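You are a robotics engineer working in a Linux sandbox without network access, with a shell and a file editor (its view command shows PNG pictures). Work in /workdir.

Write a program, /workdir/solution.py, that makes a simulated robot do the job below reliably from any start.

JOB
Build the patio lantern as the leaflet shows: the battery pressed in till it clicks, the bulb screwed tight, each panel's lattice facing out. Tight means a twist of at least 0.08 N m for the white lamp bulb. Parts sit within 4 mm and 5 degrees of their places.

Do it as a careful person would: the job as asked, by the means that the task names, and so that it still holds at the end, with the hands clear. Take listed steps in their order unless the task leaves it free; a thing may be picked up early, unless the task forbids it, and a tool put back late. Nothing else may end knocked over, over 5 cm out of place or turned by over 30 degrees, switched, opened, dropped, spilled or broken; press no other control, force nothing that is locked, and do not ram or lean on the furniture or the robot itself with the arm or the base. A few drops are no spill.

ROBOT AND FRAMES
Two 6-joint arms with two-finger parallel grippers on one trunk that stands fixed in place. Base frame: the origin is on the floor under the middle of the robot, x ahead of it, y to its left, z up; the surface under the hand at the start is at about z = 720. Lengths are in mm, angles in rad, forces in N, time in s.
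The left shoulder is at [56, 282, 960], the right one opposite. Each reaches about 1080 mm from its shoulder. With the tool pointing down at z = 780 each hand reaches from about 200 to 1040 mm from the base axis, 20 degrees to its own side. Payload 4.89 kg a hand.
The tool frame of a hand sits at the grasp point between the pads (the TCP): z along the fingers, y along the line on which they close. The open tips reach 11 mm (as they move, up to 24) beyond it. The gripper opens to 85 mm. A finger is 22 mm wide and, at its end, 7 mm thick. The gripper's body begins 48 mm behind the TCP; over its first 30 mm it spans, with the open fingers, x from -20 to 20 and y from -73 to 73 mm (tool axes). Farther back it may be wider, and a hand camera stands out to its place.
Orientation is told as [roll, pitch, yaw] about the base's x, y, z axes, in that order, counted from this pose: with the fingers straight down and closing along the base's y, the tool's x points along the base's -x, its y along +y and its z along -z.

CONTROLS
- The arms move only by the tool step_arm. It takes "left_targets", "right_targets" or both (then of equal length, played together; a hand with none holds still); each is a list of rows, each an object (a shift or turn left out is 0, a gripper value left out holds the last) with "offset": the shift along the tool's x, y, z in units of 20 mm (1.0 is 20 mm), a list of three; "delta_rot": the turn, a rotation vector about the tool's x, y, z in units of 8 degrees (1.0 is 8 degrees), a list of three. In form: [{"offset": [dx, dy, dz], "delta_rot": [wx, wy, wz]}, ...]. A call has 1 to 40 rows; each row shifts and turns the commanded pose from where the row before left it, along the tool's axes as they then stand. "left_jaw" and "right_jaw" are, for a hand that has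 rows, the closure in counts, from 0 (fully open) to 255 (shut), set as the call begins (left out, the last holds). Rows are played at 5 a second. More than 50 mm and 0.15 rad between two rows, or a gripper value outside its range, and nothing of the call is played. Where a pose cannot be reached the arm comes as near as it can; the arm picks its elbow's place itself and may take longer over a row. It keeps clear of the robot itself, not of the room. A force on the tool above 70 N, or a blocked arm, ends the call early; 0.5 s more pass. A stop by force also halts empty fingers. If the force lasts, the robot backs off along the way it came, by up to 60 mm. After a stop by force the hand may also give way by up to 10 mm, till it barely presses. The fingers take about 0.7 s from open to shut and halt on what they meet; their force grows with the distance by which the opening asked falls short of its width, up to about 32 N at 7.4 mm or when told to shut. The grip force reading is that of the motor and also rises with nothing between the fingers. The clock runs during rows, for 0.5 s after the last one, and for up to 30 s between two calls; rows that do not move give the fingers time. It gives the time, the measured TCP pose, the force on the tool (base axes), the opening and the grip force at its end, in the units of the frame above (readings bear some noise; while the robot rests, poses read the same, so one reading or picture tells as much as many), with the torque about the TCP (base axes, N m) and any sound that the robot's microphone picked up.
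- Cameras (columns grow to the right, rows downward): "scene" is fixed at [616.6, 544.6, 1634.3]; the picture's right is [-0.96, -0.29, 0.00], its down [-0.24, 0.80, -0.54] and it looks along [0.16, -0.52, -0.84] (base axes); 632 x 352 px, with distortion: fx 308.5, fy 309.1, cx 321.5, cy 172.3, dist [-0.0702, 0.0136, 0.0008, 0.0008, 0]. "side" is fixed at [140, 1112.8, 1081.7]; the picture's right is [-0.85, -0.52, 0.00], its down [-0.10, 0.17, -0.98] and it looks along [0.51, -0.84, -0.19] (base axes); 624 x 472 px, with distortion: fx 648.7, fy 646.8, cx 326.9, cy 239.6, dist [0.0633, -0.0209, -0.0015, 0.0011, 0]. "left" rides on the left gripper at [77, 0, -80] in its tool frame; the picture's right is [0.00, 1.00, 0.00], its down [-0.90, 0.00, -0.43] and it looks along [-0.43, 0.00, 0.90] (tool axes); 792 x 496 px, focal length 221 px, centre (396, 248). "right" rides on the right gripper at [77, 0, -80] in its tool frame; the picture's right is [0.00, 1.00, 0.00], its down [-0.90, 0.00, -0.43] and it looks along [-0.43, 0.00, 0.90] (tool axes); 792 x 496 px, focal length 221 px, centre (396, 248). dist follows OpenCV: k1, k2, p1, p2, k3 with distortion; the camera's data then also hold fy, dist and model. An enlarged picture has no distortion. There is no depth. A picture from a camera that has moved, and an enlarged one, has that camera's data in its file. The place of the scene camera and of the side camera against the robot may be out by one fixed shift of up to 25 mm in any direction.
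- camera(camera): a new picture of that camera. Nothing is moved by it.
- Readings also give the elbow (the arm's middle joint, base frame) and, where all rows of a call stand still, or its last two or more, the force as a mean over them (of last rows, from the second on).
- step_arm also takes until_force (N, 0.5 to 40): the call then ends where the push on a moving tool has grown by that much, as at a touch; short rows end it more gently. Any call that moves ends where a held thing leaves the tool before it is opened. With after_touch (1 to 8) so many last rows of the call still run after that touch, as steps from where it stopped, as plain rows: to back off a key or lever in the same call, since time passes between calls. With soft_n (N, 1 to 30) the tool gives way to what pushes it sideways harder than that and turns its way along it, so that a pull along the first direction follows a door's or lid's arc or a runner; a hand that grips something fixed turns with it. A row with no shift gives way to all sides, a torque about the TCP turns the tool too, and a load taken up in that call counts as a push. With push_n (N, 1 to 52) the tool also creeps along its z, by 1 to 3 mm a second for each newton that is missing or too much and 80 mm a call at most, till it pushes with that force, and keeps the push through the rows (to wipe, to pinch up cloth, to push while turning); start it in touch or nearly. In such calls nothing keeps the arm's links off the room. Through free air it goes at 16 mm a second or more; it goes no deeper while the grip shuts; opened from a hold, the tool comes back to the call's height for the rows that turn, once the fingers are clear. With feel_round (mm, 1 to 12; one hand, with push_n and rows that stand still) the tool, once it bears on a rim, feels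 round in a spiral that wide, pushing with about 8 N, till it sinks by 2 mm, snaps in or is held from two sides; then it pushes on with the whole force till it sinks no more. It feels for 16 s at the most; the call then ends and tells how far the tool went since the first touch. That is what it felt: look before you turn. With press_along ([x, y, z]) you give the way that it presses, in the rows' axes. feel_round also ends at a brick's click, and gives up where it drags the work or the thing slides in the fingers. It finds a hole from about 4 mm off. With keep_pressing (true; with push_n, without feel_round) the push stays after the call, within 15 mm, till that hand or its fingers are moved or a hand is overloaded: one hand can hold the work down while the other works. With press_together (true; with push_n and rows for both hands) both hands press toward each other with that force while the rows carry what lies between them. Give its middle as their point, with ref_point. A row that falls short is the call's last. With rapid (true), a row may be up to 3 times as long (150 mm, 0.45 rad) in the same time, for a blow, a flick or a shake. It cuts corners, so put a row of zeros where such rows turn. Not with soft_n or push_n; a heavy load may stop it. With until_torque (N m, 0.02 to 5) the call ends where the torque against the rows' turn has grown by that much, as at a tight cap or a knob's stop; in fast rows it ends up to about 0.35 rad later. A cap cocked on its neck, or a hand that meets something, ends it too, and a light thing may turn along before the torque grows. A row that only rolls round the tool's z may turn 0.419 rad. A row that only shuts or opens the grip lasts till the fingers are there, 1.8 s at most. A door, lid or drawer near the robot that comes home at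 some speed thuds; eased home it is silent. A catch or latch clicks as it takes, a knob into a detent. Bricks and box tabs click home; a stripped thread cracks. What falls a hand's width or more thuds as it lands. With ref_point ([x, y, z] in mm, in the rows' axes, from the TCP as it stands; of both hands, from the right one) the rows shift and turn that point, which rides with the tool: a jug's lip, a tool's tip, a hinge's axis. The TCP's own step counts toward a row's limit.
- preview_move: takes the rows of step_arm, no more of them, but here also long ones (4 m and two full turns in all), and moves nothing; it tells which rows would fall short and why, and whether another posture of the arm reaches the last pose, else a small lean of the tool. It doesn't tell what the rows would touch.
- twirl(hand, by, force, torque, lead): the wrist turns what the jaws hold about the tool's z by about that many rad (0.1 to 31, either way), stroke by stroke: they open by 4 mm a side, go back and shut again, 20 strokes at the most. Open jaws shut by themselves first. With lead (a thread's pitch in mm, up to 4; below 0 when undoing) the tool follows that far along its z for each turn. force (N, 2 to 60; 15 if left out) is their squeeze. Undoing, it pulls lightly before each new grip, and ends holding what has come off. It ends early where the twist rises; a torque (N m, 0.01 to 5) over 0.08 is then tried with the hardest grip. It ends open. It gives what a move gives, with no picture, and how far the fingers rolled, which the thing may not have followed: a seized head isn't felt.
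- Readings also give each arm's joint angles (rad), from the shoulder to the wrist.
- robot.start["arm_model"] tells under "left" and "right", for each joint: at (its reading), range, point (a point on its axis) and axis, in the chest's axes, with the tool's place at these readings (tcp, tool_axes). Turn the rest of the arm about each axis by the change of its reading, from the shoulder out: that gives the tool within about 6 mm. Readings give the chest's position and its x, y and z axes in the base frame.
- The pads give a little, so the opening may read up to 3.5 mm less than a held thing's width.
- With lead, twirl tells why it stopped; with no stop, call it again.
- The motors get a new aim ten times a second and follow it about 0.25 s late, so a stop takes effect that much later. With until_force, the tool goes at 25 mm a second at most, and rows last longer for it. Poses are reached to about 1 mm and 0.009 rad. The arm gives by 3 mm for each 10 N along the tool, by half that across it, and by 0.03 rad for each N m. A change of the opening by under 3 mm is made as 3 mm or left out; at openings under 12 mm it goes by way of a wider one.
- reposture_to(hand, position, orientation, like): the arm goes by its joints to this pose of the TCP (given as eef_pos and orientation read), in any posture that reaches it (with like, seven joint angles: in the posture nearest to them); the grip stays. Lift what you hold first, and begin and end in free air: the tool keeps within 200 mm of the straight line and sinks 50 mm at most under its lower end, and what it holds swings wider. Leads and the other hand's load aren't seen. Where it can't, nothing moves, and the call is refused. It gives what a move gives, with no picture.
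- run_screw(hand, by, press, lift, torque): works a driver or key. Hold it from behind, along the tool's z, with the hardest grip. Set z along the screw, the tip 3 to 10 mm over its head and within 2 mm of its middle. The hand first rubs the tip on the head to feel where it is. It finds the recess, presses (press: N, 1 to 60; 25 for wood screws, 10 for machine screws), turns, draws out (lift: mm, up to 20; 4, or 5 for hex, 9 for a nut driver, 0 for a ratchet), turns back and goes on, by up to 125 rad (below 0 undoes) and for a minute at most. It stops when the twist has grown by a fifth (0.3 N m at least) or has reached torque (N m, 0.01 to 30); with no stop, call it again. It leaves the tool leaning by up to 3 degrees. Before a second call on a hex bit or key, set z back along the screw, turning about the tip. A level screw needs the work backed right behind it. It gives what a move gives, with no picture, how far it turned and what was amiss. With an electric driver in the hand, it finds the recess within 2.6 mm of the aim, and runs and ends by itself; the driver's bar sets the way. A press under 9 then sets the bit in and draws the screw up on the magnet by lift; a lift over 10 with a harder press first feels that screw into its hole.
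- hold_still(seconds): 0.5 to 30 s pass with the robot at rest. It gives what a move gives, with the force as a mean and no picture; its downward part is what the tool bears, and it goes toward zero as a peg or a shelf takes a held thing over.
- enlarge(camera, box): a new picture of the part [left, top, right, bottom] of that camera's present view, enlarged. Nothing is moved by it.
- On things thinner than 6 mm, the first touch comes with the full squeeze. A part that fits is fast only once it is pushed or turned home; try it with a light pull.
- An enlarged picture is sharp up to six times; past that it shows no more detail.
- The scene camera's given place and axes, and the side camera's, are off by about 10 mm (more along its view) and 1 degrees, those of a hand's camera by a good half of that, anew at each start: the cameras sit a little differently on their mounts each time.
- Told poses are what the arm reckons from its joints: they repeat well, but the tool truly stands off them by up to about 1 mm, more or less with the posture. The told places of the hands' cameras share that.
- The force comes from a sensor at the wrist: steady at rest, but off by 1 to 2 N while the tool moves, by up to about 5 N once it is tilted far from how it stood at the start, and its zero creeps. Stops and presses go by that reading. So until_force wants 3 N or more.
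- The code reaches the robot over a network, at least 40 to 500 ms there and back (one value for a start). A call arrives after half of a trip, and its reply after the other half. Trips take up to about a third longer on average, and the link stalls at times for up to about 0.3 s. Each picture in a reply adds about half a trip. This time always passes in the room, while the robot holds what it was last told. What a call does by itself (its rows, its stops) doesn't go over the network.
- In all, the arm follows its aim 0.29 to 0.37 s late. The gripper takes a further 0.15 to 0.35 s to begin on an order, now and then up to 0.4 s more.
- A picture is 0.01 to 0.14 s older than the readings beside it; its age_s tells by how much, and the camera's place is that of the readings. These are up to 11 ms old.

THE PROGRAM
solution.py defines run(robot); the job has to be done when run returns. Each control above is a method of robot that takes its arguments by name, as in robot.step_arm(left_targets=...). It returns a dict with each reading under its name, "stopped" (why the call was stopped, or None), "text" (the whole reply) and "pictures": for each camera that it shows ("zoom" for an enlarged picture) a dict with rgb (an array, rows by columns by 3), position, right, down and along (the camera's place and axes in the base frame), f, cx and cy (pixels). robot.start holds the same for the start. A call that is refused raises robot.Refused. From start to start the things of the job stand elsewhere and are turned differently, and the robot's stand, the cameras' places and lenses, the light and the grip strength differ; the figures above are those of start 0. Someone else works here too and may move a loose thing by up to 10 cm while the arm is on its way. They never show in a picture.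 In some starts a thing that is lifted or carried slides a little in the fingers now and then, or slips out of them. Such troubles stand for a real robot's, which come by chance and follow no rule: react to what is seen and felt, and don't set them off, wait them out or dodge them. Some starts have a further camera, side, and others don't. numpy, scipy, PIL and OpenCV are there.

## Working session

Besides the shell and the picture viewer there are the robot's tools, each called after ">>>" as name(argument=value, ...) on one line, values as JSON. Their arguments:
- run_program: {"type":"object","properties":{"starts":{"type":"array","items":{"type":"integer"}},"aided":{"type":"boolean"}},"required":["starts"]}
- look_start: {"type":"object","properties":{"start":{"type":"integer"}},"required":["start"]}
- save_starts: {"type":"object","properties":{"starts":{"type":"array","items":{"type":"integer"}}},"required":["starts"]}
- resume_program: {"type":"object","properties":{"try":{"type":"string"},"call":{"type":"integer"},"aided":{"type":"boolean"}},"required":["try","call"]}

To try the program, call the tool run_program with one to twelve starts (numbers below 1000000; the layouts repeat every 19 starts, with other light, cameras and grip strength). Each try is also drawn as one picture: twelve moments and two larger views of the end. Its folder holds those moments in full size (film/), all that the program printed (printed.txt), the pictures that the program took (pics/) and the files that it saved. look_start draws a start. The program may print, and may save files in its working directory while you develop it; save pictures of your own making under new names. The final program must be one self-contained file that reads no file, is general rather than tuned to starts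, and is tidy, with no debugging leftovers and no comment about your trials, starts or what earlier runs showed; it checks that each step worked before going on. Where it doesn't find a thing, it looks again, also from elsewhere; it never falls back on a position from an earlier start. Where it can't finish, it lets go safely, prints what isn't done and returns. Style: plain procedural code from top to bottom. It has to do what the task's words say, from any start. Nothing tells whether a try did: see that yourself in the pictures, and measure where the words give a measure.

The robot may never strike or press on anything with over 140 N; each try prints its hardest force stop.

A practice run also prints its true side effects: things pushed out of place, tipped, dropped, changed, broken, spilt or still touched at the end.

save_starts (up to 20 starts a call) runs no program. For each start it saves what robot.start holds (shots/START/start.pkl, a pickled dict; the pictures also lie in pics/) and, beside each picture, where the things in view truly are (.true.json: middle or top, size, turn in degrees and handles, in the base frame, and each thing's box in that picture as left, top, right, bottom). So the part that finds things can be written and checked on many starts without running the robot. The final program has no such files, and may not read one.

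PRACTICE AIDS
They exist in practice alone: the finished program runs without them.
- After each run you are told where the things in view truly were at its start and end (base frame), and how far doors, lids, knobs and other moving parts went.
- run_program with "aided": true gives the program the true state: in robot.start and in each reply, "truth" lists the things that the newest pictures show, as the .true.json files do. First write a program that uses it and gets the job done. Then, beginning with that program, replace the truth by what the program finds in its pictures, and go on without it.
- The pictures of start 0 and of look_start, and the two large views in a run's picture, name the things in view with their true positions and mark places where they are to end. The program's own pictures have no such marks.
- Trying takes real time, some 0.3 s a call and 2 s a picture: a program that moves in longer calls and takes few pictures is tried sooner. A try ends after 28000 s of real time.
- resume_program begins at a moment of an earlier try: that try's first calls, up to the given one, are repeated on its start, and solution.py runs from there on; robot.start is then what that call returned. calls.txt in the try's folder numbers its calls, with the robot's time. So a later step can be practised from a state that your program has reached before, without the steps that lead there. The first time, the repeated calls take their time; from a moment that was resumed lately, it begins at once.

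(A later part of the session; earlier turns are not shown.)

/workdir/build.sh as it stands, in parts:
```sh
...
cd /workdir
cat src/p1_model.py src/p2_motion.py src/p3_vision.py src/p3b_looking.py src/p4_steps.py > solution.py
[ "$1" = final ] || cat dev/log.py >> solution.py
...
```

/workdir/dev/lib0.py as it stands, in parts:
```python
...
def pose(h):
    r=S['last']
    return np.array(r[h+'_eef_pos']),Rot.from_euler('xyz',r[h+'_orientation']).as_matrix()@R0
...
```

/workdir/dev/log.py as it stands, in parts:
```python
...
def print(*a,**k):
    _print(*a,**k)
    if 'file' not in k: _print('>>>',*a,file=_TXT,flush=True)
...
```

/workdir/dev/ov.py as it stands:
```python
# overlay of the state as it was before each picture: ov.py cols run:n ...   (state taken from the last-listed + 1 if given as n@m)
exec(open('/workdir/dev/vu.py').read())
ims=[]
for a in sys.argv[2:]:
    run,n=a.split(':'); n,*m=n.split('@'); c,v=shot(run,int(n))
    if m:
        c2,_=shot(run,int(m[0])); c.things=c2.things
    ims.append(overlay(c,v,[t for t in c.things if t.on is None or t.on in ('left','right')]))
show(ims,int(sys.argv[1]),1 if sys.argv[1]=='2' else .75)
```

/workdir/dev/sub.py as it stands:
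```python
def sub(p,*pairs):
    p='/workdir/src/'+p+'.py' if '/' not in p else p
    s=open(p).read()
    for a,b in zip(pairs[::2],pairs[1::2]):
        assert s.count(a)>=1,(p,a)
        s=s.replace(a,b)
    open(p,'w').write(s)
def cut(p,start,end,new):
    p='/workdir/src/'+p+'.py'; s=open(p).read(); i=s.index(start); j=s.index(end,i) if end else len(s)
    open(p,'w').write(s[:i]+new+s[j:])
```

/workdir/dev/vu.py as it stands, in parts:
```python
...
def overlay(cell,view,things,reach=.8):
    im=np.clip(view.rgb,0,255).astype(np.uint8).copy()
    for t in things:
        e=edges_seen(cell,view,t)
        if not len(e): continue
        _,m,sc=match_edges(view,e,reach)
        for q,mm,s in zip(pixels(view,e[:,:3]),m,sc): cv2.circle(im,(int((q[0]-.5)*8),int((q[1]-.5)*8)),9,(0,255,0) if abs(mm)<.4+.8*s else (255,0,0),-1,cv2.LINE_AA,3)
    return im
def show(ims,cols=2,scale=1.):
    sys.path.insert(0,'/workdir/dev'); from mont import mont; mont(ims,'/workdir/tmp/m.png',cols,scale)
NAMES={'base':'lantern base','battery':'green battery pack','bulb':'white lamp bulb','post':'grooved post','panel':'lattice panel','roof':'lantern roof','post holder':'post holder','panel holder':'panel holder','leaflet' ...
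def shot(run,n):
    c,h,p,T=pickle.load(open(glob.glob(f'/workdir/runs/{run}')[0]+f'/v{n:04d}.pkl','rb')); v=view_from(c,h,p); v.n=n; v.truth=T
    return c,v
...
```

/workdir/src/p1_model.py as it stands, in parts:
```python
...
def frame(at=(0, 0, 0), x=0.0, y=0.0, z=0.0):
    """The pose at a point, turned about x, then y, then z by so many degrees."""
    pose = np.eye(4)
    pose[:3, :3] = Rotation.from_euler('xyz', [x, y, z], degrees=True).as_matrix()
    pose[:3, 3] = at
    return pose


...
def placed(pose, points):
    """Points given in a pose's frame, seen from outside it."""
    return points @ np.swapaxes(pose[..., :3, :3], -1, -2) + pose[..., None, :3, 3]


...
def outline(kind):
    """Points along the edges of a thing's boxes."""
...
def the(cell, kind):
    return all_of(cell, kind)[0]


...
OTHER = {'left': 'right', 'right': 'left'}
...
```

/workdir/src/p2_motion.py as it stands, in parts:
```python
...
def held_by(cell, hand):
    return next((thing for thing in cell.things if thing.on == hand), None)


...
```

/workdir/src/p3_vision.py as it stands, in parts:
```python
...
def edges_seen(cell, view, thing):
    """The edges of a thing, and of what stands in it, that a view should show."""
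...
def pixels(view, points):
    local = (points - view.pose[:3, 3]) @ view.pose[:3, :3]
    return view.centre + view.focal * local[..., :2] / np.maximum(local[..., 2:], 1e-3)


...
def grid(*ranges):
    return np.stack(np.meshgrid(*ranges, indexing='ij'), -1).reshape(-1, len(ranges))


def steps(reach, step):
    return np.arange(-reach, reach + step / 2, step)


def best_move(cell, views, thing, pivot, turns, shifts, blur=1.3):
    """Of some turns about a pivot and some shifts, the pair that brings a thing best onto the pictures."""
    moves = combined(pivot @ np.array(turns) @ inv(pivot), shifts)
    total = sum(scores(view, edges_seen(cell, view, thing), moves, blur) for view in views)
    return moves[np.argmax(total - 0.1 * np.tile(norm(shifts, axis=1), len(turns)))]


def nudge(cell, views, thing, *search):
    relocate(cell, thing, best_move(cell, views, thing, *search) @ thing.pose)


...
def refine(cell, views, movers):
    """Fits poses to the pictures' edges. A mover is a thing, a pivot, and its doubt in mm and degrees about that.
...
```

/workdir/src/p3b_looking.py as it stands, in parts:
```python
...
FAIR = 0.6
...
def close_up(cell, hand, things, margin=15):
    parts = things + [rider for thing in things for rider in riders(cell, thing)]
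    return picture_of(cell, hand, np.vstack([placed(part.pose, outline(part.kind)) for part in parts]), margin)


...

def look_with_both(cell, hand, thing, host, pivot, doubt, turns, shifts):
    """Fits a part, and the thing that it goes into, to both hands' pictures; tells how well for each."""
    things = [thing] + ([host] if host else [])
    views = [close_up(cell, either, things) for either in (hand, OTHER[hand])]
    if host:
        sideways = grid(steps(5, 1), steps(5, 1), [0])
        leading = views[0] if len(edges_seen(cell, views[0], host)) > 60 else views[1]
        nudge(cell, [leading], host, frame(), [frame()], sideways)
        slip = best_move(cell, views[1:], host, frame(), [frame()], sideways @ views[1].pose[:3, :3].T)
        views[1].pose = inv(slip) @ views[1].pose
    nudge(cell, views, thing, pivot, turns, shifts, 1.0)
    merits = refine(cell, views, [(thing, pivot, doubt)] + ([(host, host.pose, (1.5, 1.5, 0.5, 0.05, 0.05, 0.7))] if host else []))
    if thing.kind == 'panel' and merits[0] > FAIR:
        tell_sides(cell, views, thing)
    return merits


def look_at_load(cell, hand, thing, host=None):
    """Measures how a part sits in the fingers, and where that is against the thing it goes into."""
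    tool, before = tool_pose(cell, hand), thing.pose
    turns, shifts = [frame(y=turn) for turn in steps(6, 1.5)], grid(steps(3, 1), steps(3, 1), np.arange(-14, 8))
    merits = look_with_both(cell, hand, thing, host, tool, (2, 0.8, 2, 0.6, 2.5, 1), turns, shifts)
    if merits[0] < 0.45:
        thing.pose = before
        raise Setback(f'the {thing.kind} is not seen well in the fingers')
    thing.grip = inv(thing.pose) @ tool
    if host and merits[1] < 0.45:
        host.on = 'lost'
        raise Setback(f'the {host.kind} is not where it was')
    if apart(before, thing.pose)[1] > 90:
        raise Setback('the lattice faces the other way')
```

View /workdir/tmp/m.png

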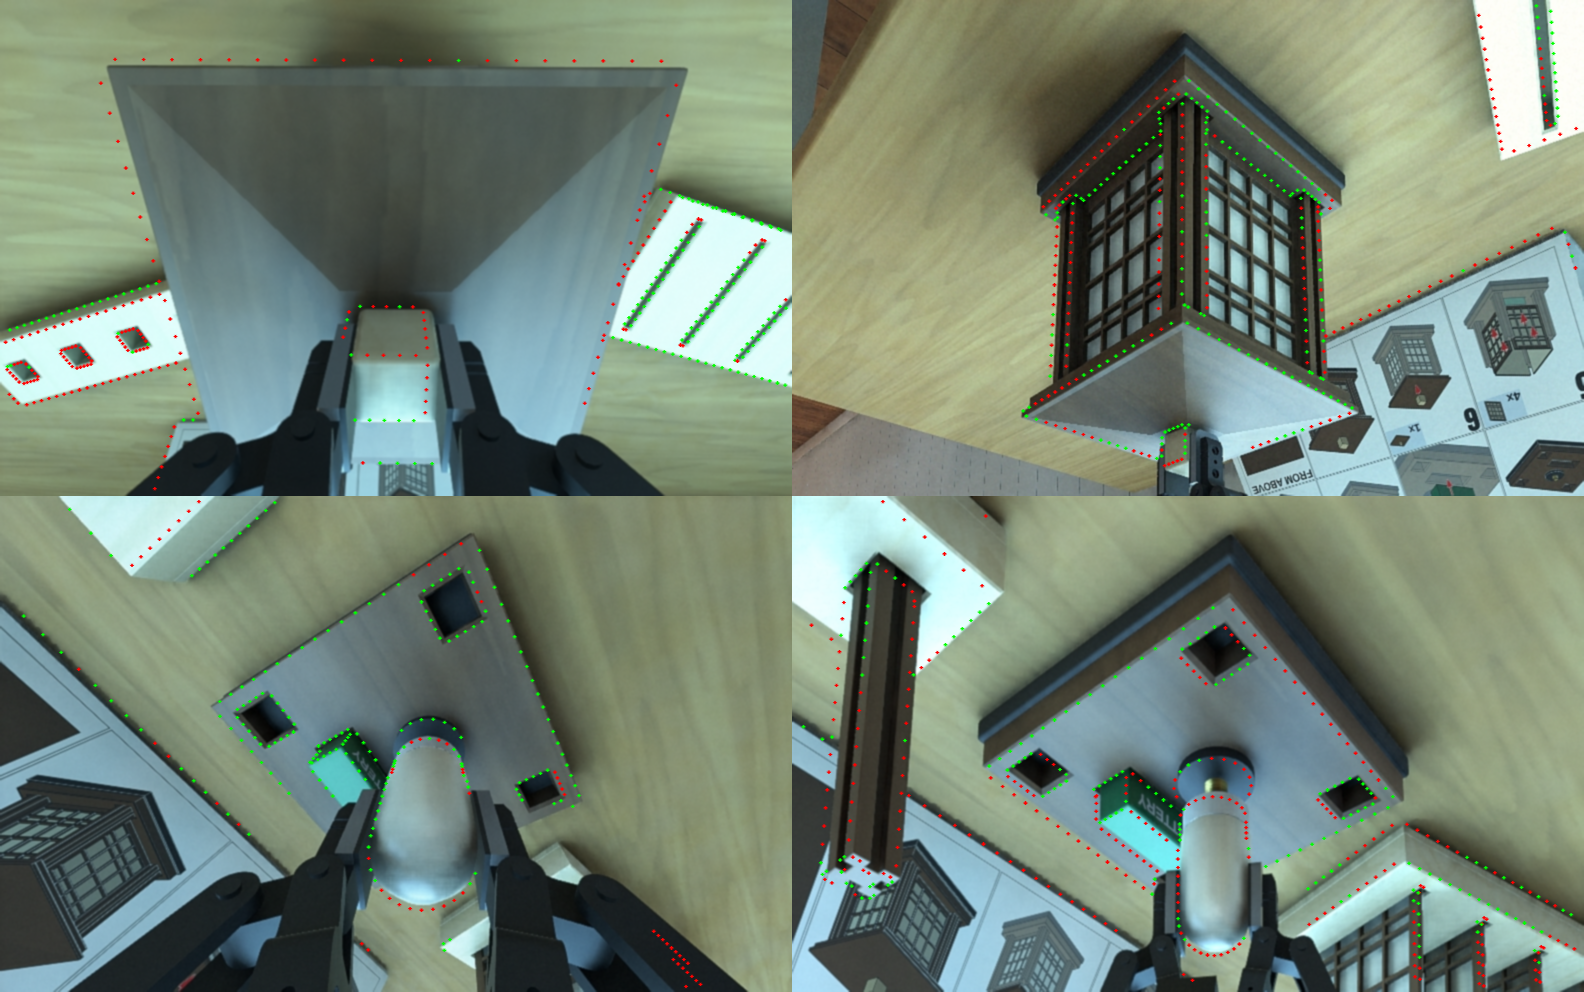

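```bash
cd /workdir && cat > dev/t_load.py <<'E'
# replay of look_at_load / confirm on dumps: relative error of part against host
exec(open('/workdir/dev/vu.py').read()); exec(open('/workdir/src/p4_steps.py').read())
import re,os
if len(sys.argv)>2: exec(open(sys.argv[2]).read())
HALF={'base':23.5,'battery':18,'bulb':37,'post':78,'panel':69.5,'roof':28,'post holder':17,'panel holder':14}
def err(t,T):
    m=(t.pose@[0,0,HALF[t.kind],1])[:3]; x=min(T[NAMES[t.kind]],key=lambda x:norm(x['centre']-m)); return m-x['centre'],x['tilt']
res={}; t0=time.time()
for d in sorted(glob.glob('/workdir/runs/'+sys.argv[1])):
    run=os.path.basename(d); seen=set()
    for m in re.finditer(r'fit \[(\d+), (\d+)\] (\w+) \d.*\n\s+fit \[\1, \2\] ([\w ]+?) \d',open(d+'/trace.txt').read()):
        a,b=int(m[1]),int(m[2]); c,v0=shot(run,a); _,v1=shot(run,b); th=held_by(c,v0.hand)
        if not th: continue
        host=the(c,m[4]); V={v0.hand:v0,v1.hand:v1}; close_up=lambda cell,hand,things,margin=15:V[hand]
        try: look_at_load(c,v0.hand,th,host)
        except Setback as e: print(run,a,e); continue
        (e0,tt),(e1,_)=err(th,v1.truth),err(host,v1.truth); rel=e0-e1; tilt=np.degrees(np.arccos(min(th.pose[2,2],1)))
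        tt=min(tt,180-tt); row=np.r_[norm(rel[:2]),abs(rel[2]),abs(tilt-tt)]; res.setdefault(th.kind,[]).append(row)
        if row[0]>2 or row[1]>3 or row[2]>1.8: print(run,a,th.kind,host.kind,rel,f'tilt {tilt:.1f}/{tt}')
for k,r in res.items(): r=np.array(r); print(k,len(r),'mean',r.mean(0),'p95',np.percentile(r,95,axis=0),'max',r.max(0))
print(time.time()-t0)
E
(python3 dev/t_load.py '017_start[0-5]*' > tmp/l1.txt 2>&1 &  python3 dev/t_load.py '018_start*7' > tmp/l2.txt 2>&1; python3 dev/t_load.py '018_start1[348]' > tmp/l3.txt 2>&1; wait); tail -n 32 tmp/l1.txt; tail -n 25 tmp/l2.txt; tail -n 7 tmp/l3.txt
```

```text
017_start0 375 roof base [ 0.85  1.96 -0.61] tilt 0.2/0
017_start0 387 roof base [-11.17  -5.08  -1.5 ] tilt 0.5/1
017_start0 392 roof base [-14.87  -8.41  -1.42] tilt 0.3/0
017_start0 395 roof base [-22.51 -13.3   -0.97] tilt 0.3/0
017_start0 398 the base is not where it was
017_start0 401 roof base [-23.   -13.95  -1.85] tilt 0.3/0
017_start1 294 panel base [ 0.01  2.31 -0.09] tilt 0.4/0
017_start1 393 roof base [0.34 2.09 0.13] tilt 0.2/0
017_start10 394 roof base [ 1.79  1.82 -0.03] tilt 0.5/0
017_start11 130 battery base [ 0.19  0.01 -0.53] tilt 0.1/2
017_start12 145 bulb base [ 1.26  0.99 -0.38] tilt 2.4/0
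017_start12 148 bulb base [ 1.48  1.74 -0.62] tilt 0.5/3
017_start12 293 panel base [ 2.32  1.12 -0.96] tilt 0.5/0
battery 26 mean [0.63 0.85 0.59] p95 [1.12 1.45 1.38] max [1.37 1.67 1.89]
bulb 20 mean [0.78 0.62 0.78] p95 [1.64 1.23 2.38] max [2.29 1.37 2.47]
post 70 mean [0.67 0.73 0.35] p95 [1.29 1.72 0.66] max [1.81 2.02 0.75]
panel 67 mean [0.89 0.47 0.39] p95 [1.75 1.07 0.74] max [2.58 1.31 0.9 ]
roof 22 mean [4.76 0.58 0.34] p95 [25.69  1.49  0.55] max [26.9   1.85  0.57]
69.83405542373657
018_start17 162 bulb base [ 1.64  0.92 -0.53] tilt 2.9/0
018_start17 419 panel base [0.9  0.57 6.84] tilt 0.5/0
018_start17 476 roof base [-0.23  4.23 -0.65] tilt 0.3/0
018_start17 482 roof base [-0.22  4.6   0.08] tilt 0.3/0
018_start17 485 roof base [-1.55  1.94  0.53] tilt 0.5/0
018_start17 491 roof base [-1.19  5.48  0.1 ] tilt 0.4/1
018_start17 494 roof base [-1.19  1.8   0.66] tilt 0.3/0
018_start17 497 roof base [-0.98  5.16 -0.11] tilt 0.4/1
018_start17 500 roof base [-2.06  1.4   0.86] tilt 0.2/0
018_start17 503 roof base [-1.75  1.33  0.7 ] tilt 0.2/1
018_start17 508 roof base [-1.1   4.93  1.19] tilt 0.2/0
018_start7 167 bulb base [-2.29 -1.97  3.06] tilt 2.7/0
018_start7 173 bulb base [-1.98 -2.62  4.17] tilt 3.3/0
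018_start7 319 panel base [-0.33 -2.1  -0.85] tilt 0.4/0
battery 6 mean [0.44 0.73 0.54] p95 [0.8  1.12 1.19] max [0.81 1.13 1.27]
bulb 12 mean [1.28 1.06 1.16] p95 [3.14 3.56 3.11] max [3.28 4.17 3.31]
post 18 mean [0.74 0.96 0.34] p95 [1.35 2.1  0.57] max [1.69 2.34 0.81]
panel 33 mean [1.04 1.01 0.38] p95 [1.46 1.7  0.71] max [2.13 6.84 0.86]
roof 11 mean [3.37 0.49 0.43] p95 [5.43 1.02 0.68] max [5.61 1.19 0.77]
26.777465343475342
018_start18 512 roof base [ 1.29  1.55 -0.67] tilt 0.3/0
battery 9 mean [0.61 0.85 0.86] p95 [1.   1.11 1.79] max [1.12 1.13 1.81]
bulb 8 mean [0.79 0.67 1.1 ] p95 [1.84 1.13 1.91] max [2.02 1.24 2.05]
post 24 mean [0.98 0.85 0.36] p95 [1.71 1.99 0.59] max [2.33 2.31 0.8 ]
panel 81 mean [3.94 2.18 0.9 ] p95 [8.01 3.23 3.02] max [ 8.21 11.54  3.6 ]
roof 2 mean [1.63 0.4  0.26] p95 [1.98 0.65 0.34] max [2.02 0.67 0.35]
36.58580493927002
```

```bash
cd /workdir && cat > tmp/e1.py <<'E'
exec(open('/workdir/dev/sub.py').read())
cut('p3b_looking','def look_with_both','    if thing.kind == \'panel\' and merits[0] > FAIR','''def look_with_both(cell, hand, thing, host, pivot, doubt, turns, shifts):
    """Fits a part, and the thing that it goes into, to both hands' pictures; tells how well for each.

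    The other hand's view is first brought into line with this hand's, on whichever of the two this hand sees well.
    """
    own, other = views = [close_up(cell, either, [thing, host or thing]) for either in (hand, OTHER[hand])]
    sideways = grid(steps(6, 1), steps(6, 1), [0])
    searches = [(host, frame(), [frame()], sideways), (thing, pivot, turns, shifts, 1.0)][not host:]
    if host:
        searches = searches if len(edges_seen(cell, own, host)) > 60 else searches[::-1]
        nudge(cell, [own], *searches[0])
        slip = best_move(cell, [other], searches[0][0], frame(), [frame()], sideways @ other.pose[:3, :3].T)
        other.pose = inv(slip) @ other.pose
    nudge(cell, views, *searches[-1])
    merits = refine(cell, views, [(thing, pivot, doubt)] + ([(host, host.pose, (1.5, 1.5, 0.5, 0.05, 0.05, 0.7))] if host else []))
''')
sub('p3b_looking','''    turns, shifts = [frame(y=turn) for turn in steps(6, 1.5)], grid(steps(3, 1), steps(3, 1), np.arange(-14, 8))
    merits = look_with_both(cell, hand, thing, host, tool, (2, 0.8, 2, 0.6, 2.5, 1), turns, shifts)
''','''    swing, aside = {'bulb': (0, 3), 'panel': (7.5, 9)}.get(thing.kind, (6, 3))
    turns, shifts = [frame(y=turn) for turn in steps(swing, 1.5)], grid(steps(aside, 1), steps(2, 1), np.arange(-7, 21))
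    doubt = (2, 0.8, 2, 0.6, 0.5 + swing / 3, 1)
    merits = look_with_both(cell, hand, thing, host, tool, doubt, turns, shifts @ tool[:3, :3].T)
''')
E
cat dev/sub.py; python3 tmp/e1.py; (python3 dev/t_load.py '017_start[0-5]*' > tmp/l1.txt 2>&1 &  python3 dev/t_load.py '018_start*7' > tmp/l2.txt 2>&1; python3 dev/t_load.py '018_start1[348]' > tmp/l3.txt 2>&1; wait); tail -n 32 tmp/l1.txt; tail -n 25 tmp/l2.txt; tail -n 27 tmp/l3.txt
```

```text
def sub(p,*pairs):
    p='/workdir/src/'+p+'.py' if '/' not in p else p
    s=open(p).read()
    for a,b in zip(pairs[::2],pairs[1::2]):
        assert s.count(a)>=1,(p,a)
        s=s.replace(a,b)
    open(p,'w').write(s)
def cut(p,start,end,new):
    p='/workdir/src/'+p+'.py'; s=open(p).read(); i=s.index(start); j=s.index(end,i) if end else len(s)
    open(p,'w').write(s[:i]+new+s[j:])
017_start0 387 roof base [-6.45 -3.25 -1.46] tilt 0.4/1
017_start0 392 roof base [-12.94  -7.52  -1.53] tilt 0.3/0
017_start0 395 roof base [-22.68 -14.07  -1.15] tilt 0.2/0
017_start0 398 roof base [-23.37 -14.47  -1.98] tilt 3.1/3
017_start0 401 roof base [-29.54 -18.01  -2.01] tilt 0.2/0
017_start1 294 panel base [-0.01  2.15 -0.12] tilt 0.3/0
017_start1 393 roof base [0.54 2.06 0.03] tilt 0.2/0
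017_start10 394 roof base [ 1.7   1.75 -0.29] tilt 0.6/0
017_start12 148 bulb base [ 0.86  1.39 -0.11] tilt 0.3/3
battery 26 mean [0.62 0.82 0.58] p95 [1.15 1.47 1.15] max [1.37 1.67 1.45]
bulb 20 mean [0.73 0.61 0.54] p95 [1.52 1.22 0.98] max [1.64 1.28 2.65]
post 70 mean [0.66 0.73 0.34] p95 [1.3  1.69 0.64] max [1.8  2.14 0.75]
panel 67 mean [0.88 0.46 0.38] p95 [1.61 1.07 0.73] max [2.15 1.49 0.81]
roof 23 mean [5.69 0.73 0.3 ] p95 [27.4   1.93  0.59] max [34.59  2.01  0.63]
71.88855051994324
018_start17 165 bulb base [ 1.84  1.06 -0.67] tilt 0.4/3
018_start17 485 roof base [-1.57  1.96  0.26] tilt 0.4/0
018_start17 491 roof base [-1.85  1.87  0.4 ] tilt 0.4/1
018_start17 494 roof base [-1.12  1.74  0.31] tilt 0.1/0
018_start17 497 roof base [-1.72  1.84 -0.02] tilt 0.4/1
018_start17 500 roof base [-1.97  1.18  0.59] tilt 0.1/0
018_start17 508 roof base [-1.8   1.45  1.13] tilt 0.2/0
018_start7 170 bulb base [-1.15 -1.86  2.78] tilt 0.2/3
018_start7 176 bulb base [-2.42 -2.67  4.18] tilt 0.3/4
018_start7 319 panel base [-0.34 -2.07 -0.88] tilt 0.4/0
battery 6 mean [0.43 0.73 0.54] p95 [0.79 1.12 1.19] max [0.8  1.13 1.27]
bulb 12 mean [1.17 0.98 1.08] p95 [2.82 3.41 3.23] max [3.6  4.18 3.74]
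post 18 mean [0.72 0.98 0.34] p95 [1.37 2.11 0.57] max [1.69 2.34 0.84]
panel 33 mean [1.02 0.8  0.38] p95 [1.47 1.58 0.72] max [2.1  1.62 0.92]
roof 11 mean [1.94 0.4  0.36] p95 [2.57 0.86 0.63] max [2.63 1.13 0.63]
26.20293402671814
018_start14 505 panel panel holder [ 2.38 -1.25  2.31] tilt 0.5/0
018_start14 509 panel panel holder [ 3.15 -1.95  2.76] tilt 0.3/1
018_start14 512 panel panel holder [ 4.22 -1.56  2.37] tilt 0.1/1
018_start14 515 panel panel holder [ 2.5  -1.01  2.35] tilt 0.6/0
018_start14 519 panel panel holder [ 1.45 -1.37  3.71] tilt 1.6/1
018_start14 522 panel panel holder [ 2.84 -1.22  2.64] tilt 2.2/1
018_start14 525 panel panel holder [ 3.63 -0.92  1.53] tilt 0.5/1
018_start14 529 panel panel holder [ 2.55 -1.96  2.76] tilt 0.5/1
018_start14 586 panel panel holder [ 2.85 -1.21  2.44] tilt 2.3/3
018_start14 589 panel panel holder [ 2.8  -1.75  2.88] tilt 1.1/1
018_start14 592 panel panel holder [ 3.75 -2.11  2.49] tilt 0.8/0
018_start14 596 panel panel holder [ 2.5  -1.18  2.47] tilt 1.7/1
018_start14 600 panel panel holder [ 2.93 -0.61  2.6 ] tilt 1.5/1
018_start14 603 panel panel holder [ 3.06 -1.36  1.61] tilt 1.8/0
018_start14 607 panel panel holder [ 2.85 -1.29  3.04] tilt 2.5/1
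018_start14 610 panel panel holder [ 3.01 -1.24  2.17] tilt 2.1/1
018_start14 613 panel panel holder [ 3.07 -0.76  2.87] tilt 0.8/1
018_start14 616 panel panel holder [ 2.5  -1.88  3.07] tilt 0.8/1
018_start14 620 panel panel holder [ 3.59 -0.82  2.03] tilt 0.6/1
018_start18 294 panel panel holder [-1.51 -1.66  2.33] tilt 0.7/0
018_start18 322 panel base [-0.56  2.04 -1.18] tilt 0.6/1
battery 9 mean [0.58 0.91 0.63] p95 [1.   1.27 1.58] max [1.12 1.33 1.77]
bulb 8 mean [0.8  0.88 0.55] p95 [1.55 1.51 1.47] max [1.64 1.6  1.87]
post 24 mean [1.01 0.86 0.37] p95 [1.77 2.21 0.61] max [2.27 2.32 0.78]
panel 81 mean [2.39 2.23 1.  ] p95 [4.5  3.24 3.21] max [ 7.98 14.52  3.54]
roof 2 mean [0.95 0.52 0.22] p95 [0.99 0.72 0.22] max [0.99 0.74 0.22]
36.54485464096069
```

```bash
cd /workdir && cat > dev/t_one.py <<'E'
# overlay after look_at_load: t_one.py run:a ...
exec(open('/workdir/dev/vu.py').read()); exec(open('/workdir/src/p4_steps.py').read())
ims=[]; _r=refine
def refine(cell,views,movers):
    global VS
    r=_r(cell,views,movers); VS=views; return r
for a in sys.argv[1:]:
    run,a,hk=(a+':base').split(':')[:3]; c,v0=shot(run,int(a)); _,v1=shot(run,int(a)+1); th=held_by(c,v0.hand); host=the(c,hk.replace('_',' '))
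    V={v0.hand:v0,v1.hand:v1}; close_up=lambda cell,hand,things,margin=15:V[hand]
    look_at_load(c,v0.hand,th,host)
    for v in VS:
        im=overlay(c,v,[th,host]); q=pixels(v,placed(th.pose,outline(th.kind))); m=(q.min(0)+q.max(0))/2; h=max(np.ptp(q,axis=0).max()*.65,60)
        M=np.float32([[250/h,0,250-m[0]*250/h],[0,250/h,250-m[1]*250/h]]); ims.append(cv2.warpAffine(im,M,(500,500),flags=cv2.INTER_CUBIC))
show(ims,4,.8)
E
python3 dev/t_one.py 018_start7:167 018_start17:162 017_start12:145 018_start14:512:panel_holder
```

```text
(no output)
```

View /workdir/tmp/m.png

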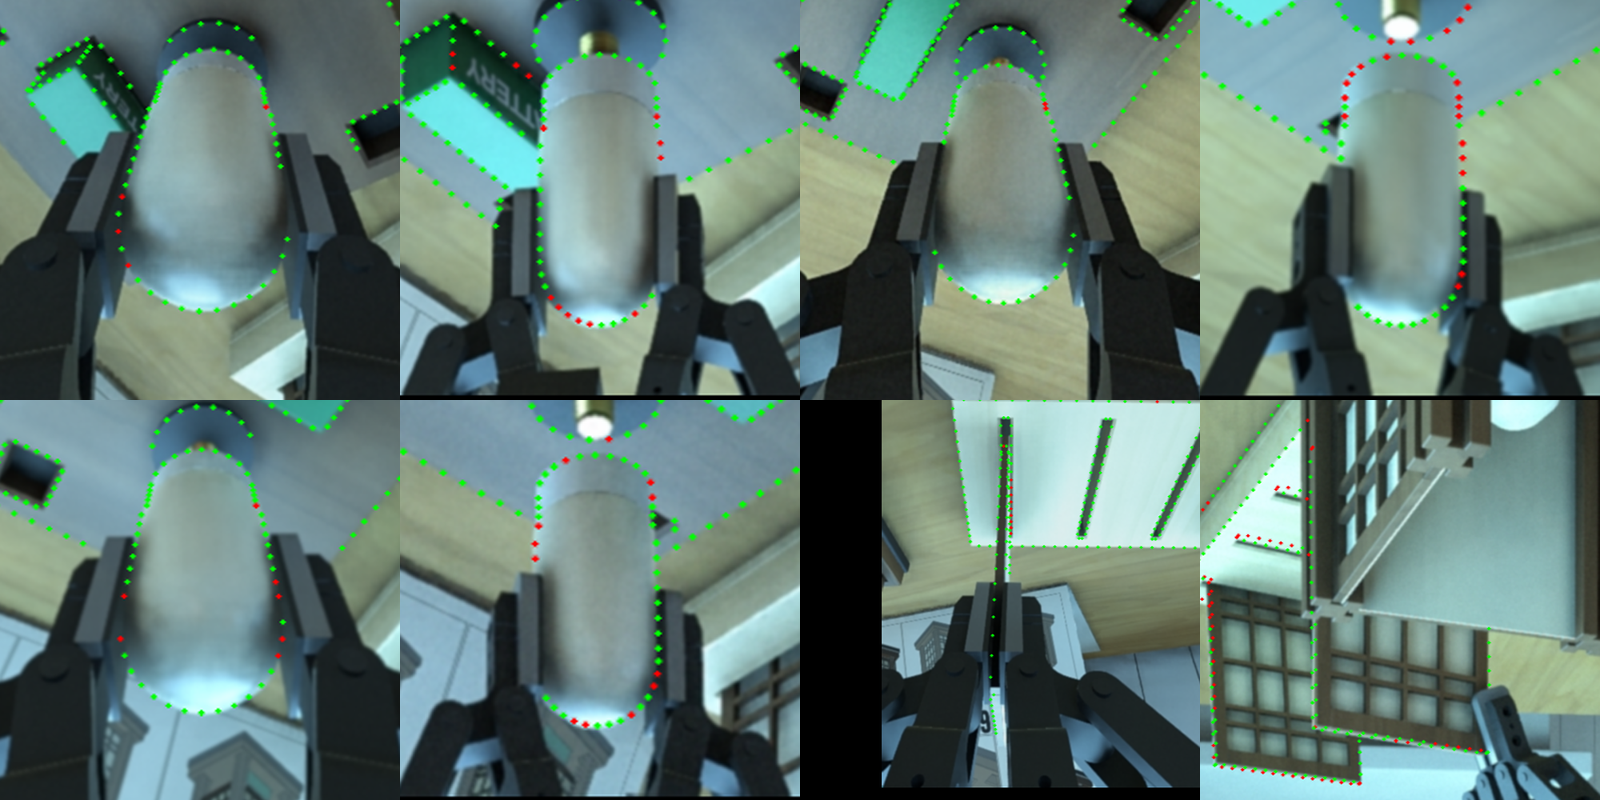

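```bash
cd /workdir && grep -n "cand" runs/018_start21/trace.txt | sed -n '/cand 12[0-9]/p' | cut -c1-110 | tail -8; grep "cand" runs/018_start23/trace.txt | grep bulb | awk '$4>0.6' | cut -c1-110 | tail -12;  grep "cand" runs/018_start13/trace.txt | grep "panel 0" | awk '$4>0.6' | cut -c1-110 | tail -8
```

```text
376:      cand 126 battery 0.32 d=[516.  267.3 -19. ] yaw=-44.9 tilt=0.0/48
377:      cand 127 battery 0.35 d=[ 349.3 -172.   -19. ] yaw=-88.3 tilt=0.0/48
378:      cand 127 battery 0.58 d=[ 357.1 -161.6  -26. ] yaw=88.5 tilt=90.0/48
379:      cand 127 battery 0.44 d=[281.1 561.6 -26. ] yaw=65.1 tilt=90.0/48
380:      cand 127 battery 0.44 d=[ 332.  -167.7  -26. ] yaw=-78.2 tilt=90.0/48
381:      cand 127 battery 0.56 d=[ 339.9 -166.6   -7. ] yaw=-11.2 tilt=90.0/48
383:      cand 128 battery 0.42 d=[ 356. -163.  -26.] yaw=-89.7 tilt=90.0/48
385:      cand 129 battery 0.96 d=[283.2 559.9 -26. ] yaw=73.3 tilt=90.0/48
      cand 231 bulb 0.83 d=[ 446.2 -242.8  721. ] yaw=-57.1 tilt=90.0/92
      cand 231 bulb 0.68 d=[ 673.  -285.7  740. ] yaw=-151.3 tilt=0.0/92
      cand 231 bulb 0.68 d=[ 634.6 -380.5  740. ] yaw=-98.0 tilt=0.0/92
      cand 231 bulb 0.65 d=[ 447.1 -237.6  740. ] yaw=156.1 tilt=0.0/92
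      cand 232 bulb 0.67 d=[ 444.  -258.2  721. ] yaw=-58.3 tilt=90.0/92
      cand 238 bulb 0.63 d=[ 446.5 -235.1  721. ] yaw=121.7 tilt=90.0/92
      cand 264 bulb 0.77 d=[ 445.7 -250.5  721. ] yaw=-57.5 tilt=90.0/92
      cand 264 bulb 0.81 d=[ 447.2 -234.7  721. ] yaw=121.5 tilt=90.0/92
      cand 264 bulb 0.62 d=[ 447.2 -237.5  740. ] yaw=-168.2 tilt=0.0/92
      cand 264 bulb 0.64 d=[ 634.2 -380.2  740. ] yaw=-72.1 tilt=0.0/92
      cand 265 bulb 0.69 d=[ 444.4 -254.7  721. ] yaw=-56.8 tilt=90.0/92
      cand 270 bulb 0.65 d=[ 446.8 -235.1  721. ] yaw=121.5 tilt=90.0/92
      cand 321 panel 0.62 d=[350.7 -87.3 -74.8] yaw=19.0 tilt=90.0/4
      cand 322 panel 0.61 d=[-241.7 -777.4  -74.8] yaw=11.3 tilt=90.0/7
      cand 322 panel 0.64 d=[-22.1 -38.1 -74.9] yaw=66.3 tilt=90.0/7
      cand 335 panel 0.69 d=[ 318.  -119.4  -74.9] yaw=101.2 tilt=90.0/7
      cand 337 panel 0.62 d=[ 317.2 -119.3  -74.9] yaw=101.0 tilt=90.0/7
      cand 371 panel 0.62 d=[-241.8 -777.7  -74.8] yaw=11.3 tilt=90.0/7
      cand 371 panel 0.68 d=[-11.6 -44.8 -74.9] yaw=68.4 tilt=90.0/7
      cand 373 panel 0.64 d=[-11.6 -45.7 -74.8] yaw=66.8 tilt=90.0/7
```

```bash
cd /workdir && python3 dev/ov.py 3 018_start21:129@134 018_start23:232@233 018_start23:270@271 018_start13:337@341 018_start13:373@379 018_start21:116 2>&1 | tail -3 || true; ls runs/018_start23/v02[3-7]* runs/018_start13/v03[347]* | sed 's/.*v0//;s/.pkl//' | tr '\n' ' '
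```

```text
         ~~~~^^^^^^^^^^^^^^^
  File "<string>", line 18, in shot
FileNotFoundError: [Errno 2] No such file or directory: '/workdir/runs/018_start23/v0271.pkl'
330 331 332 335 336 337 343 346 348 370 371 372 373 379 231 232 233 234 235 236 237 238 245 247 249 250 253 255 257 259 264 265 266 267 268 269 270 
```

```bash
cd /workdir && python3 dev/ov.py 3 018_start21:129@134 018_start23:232@233 018_start23:238@245 018_start13:337@343 018_start13:373@379 018_start21:116 2>&1 | tail -3
```

```text
(no output)
```

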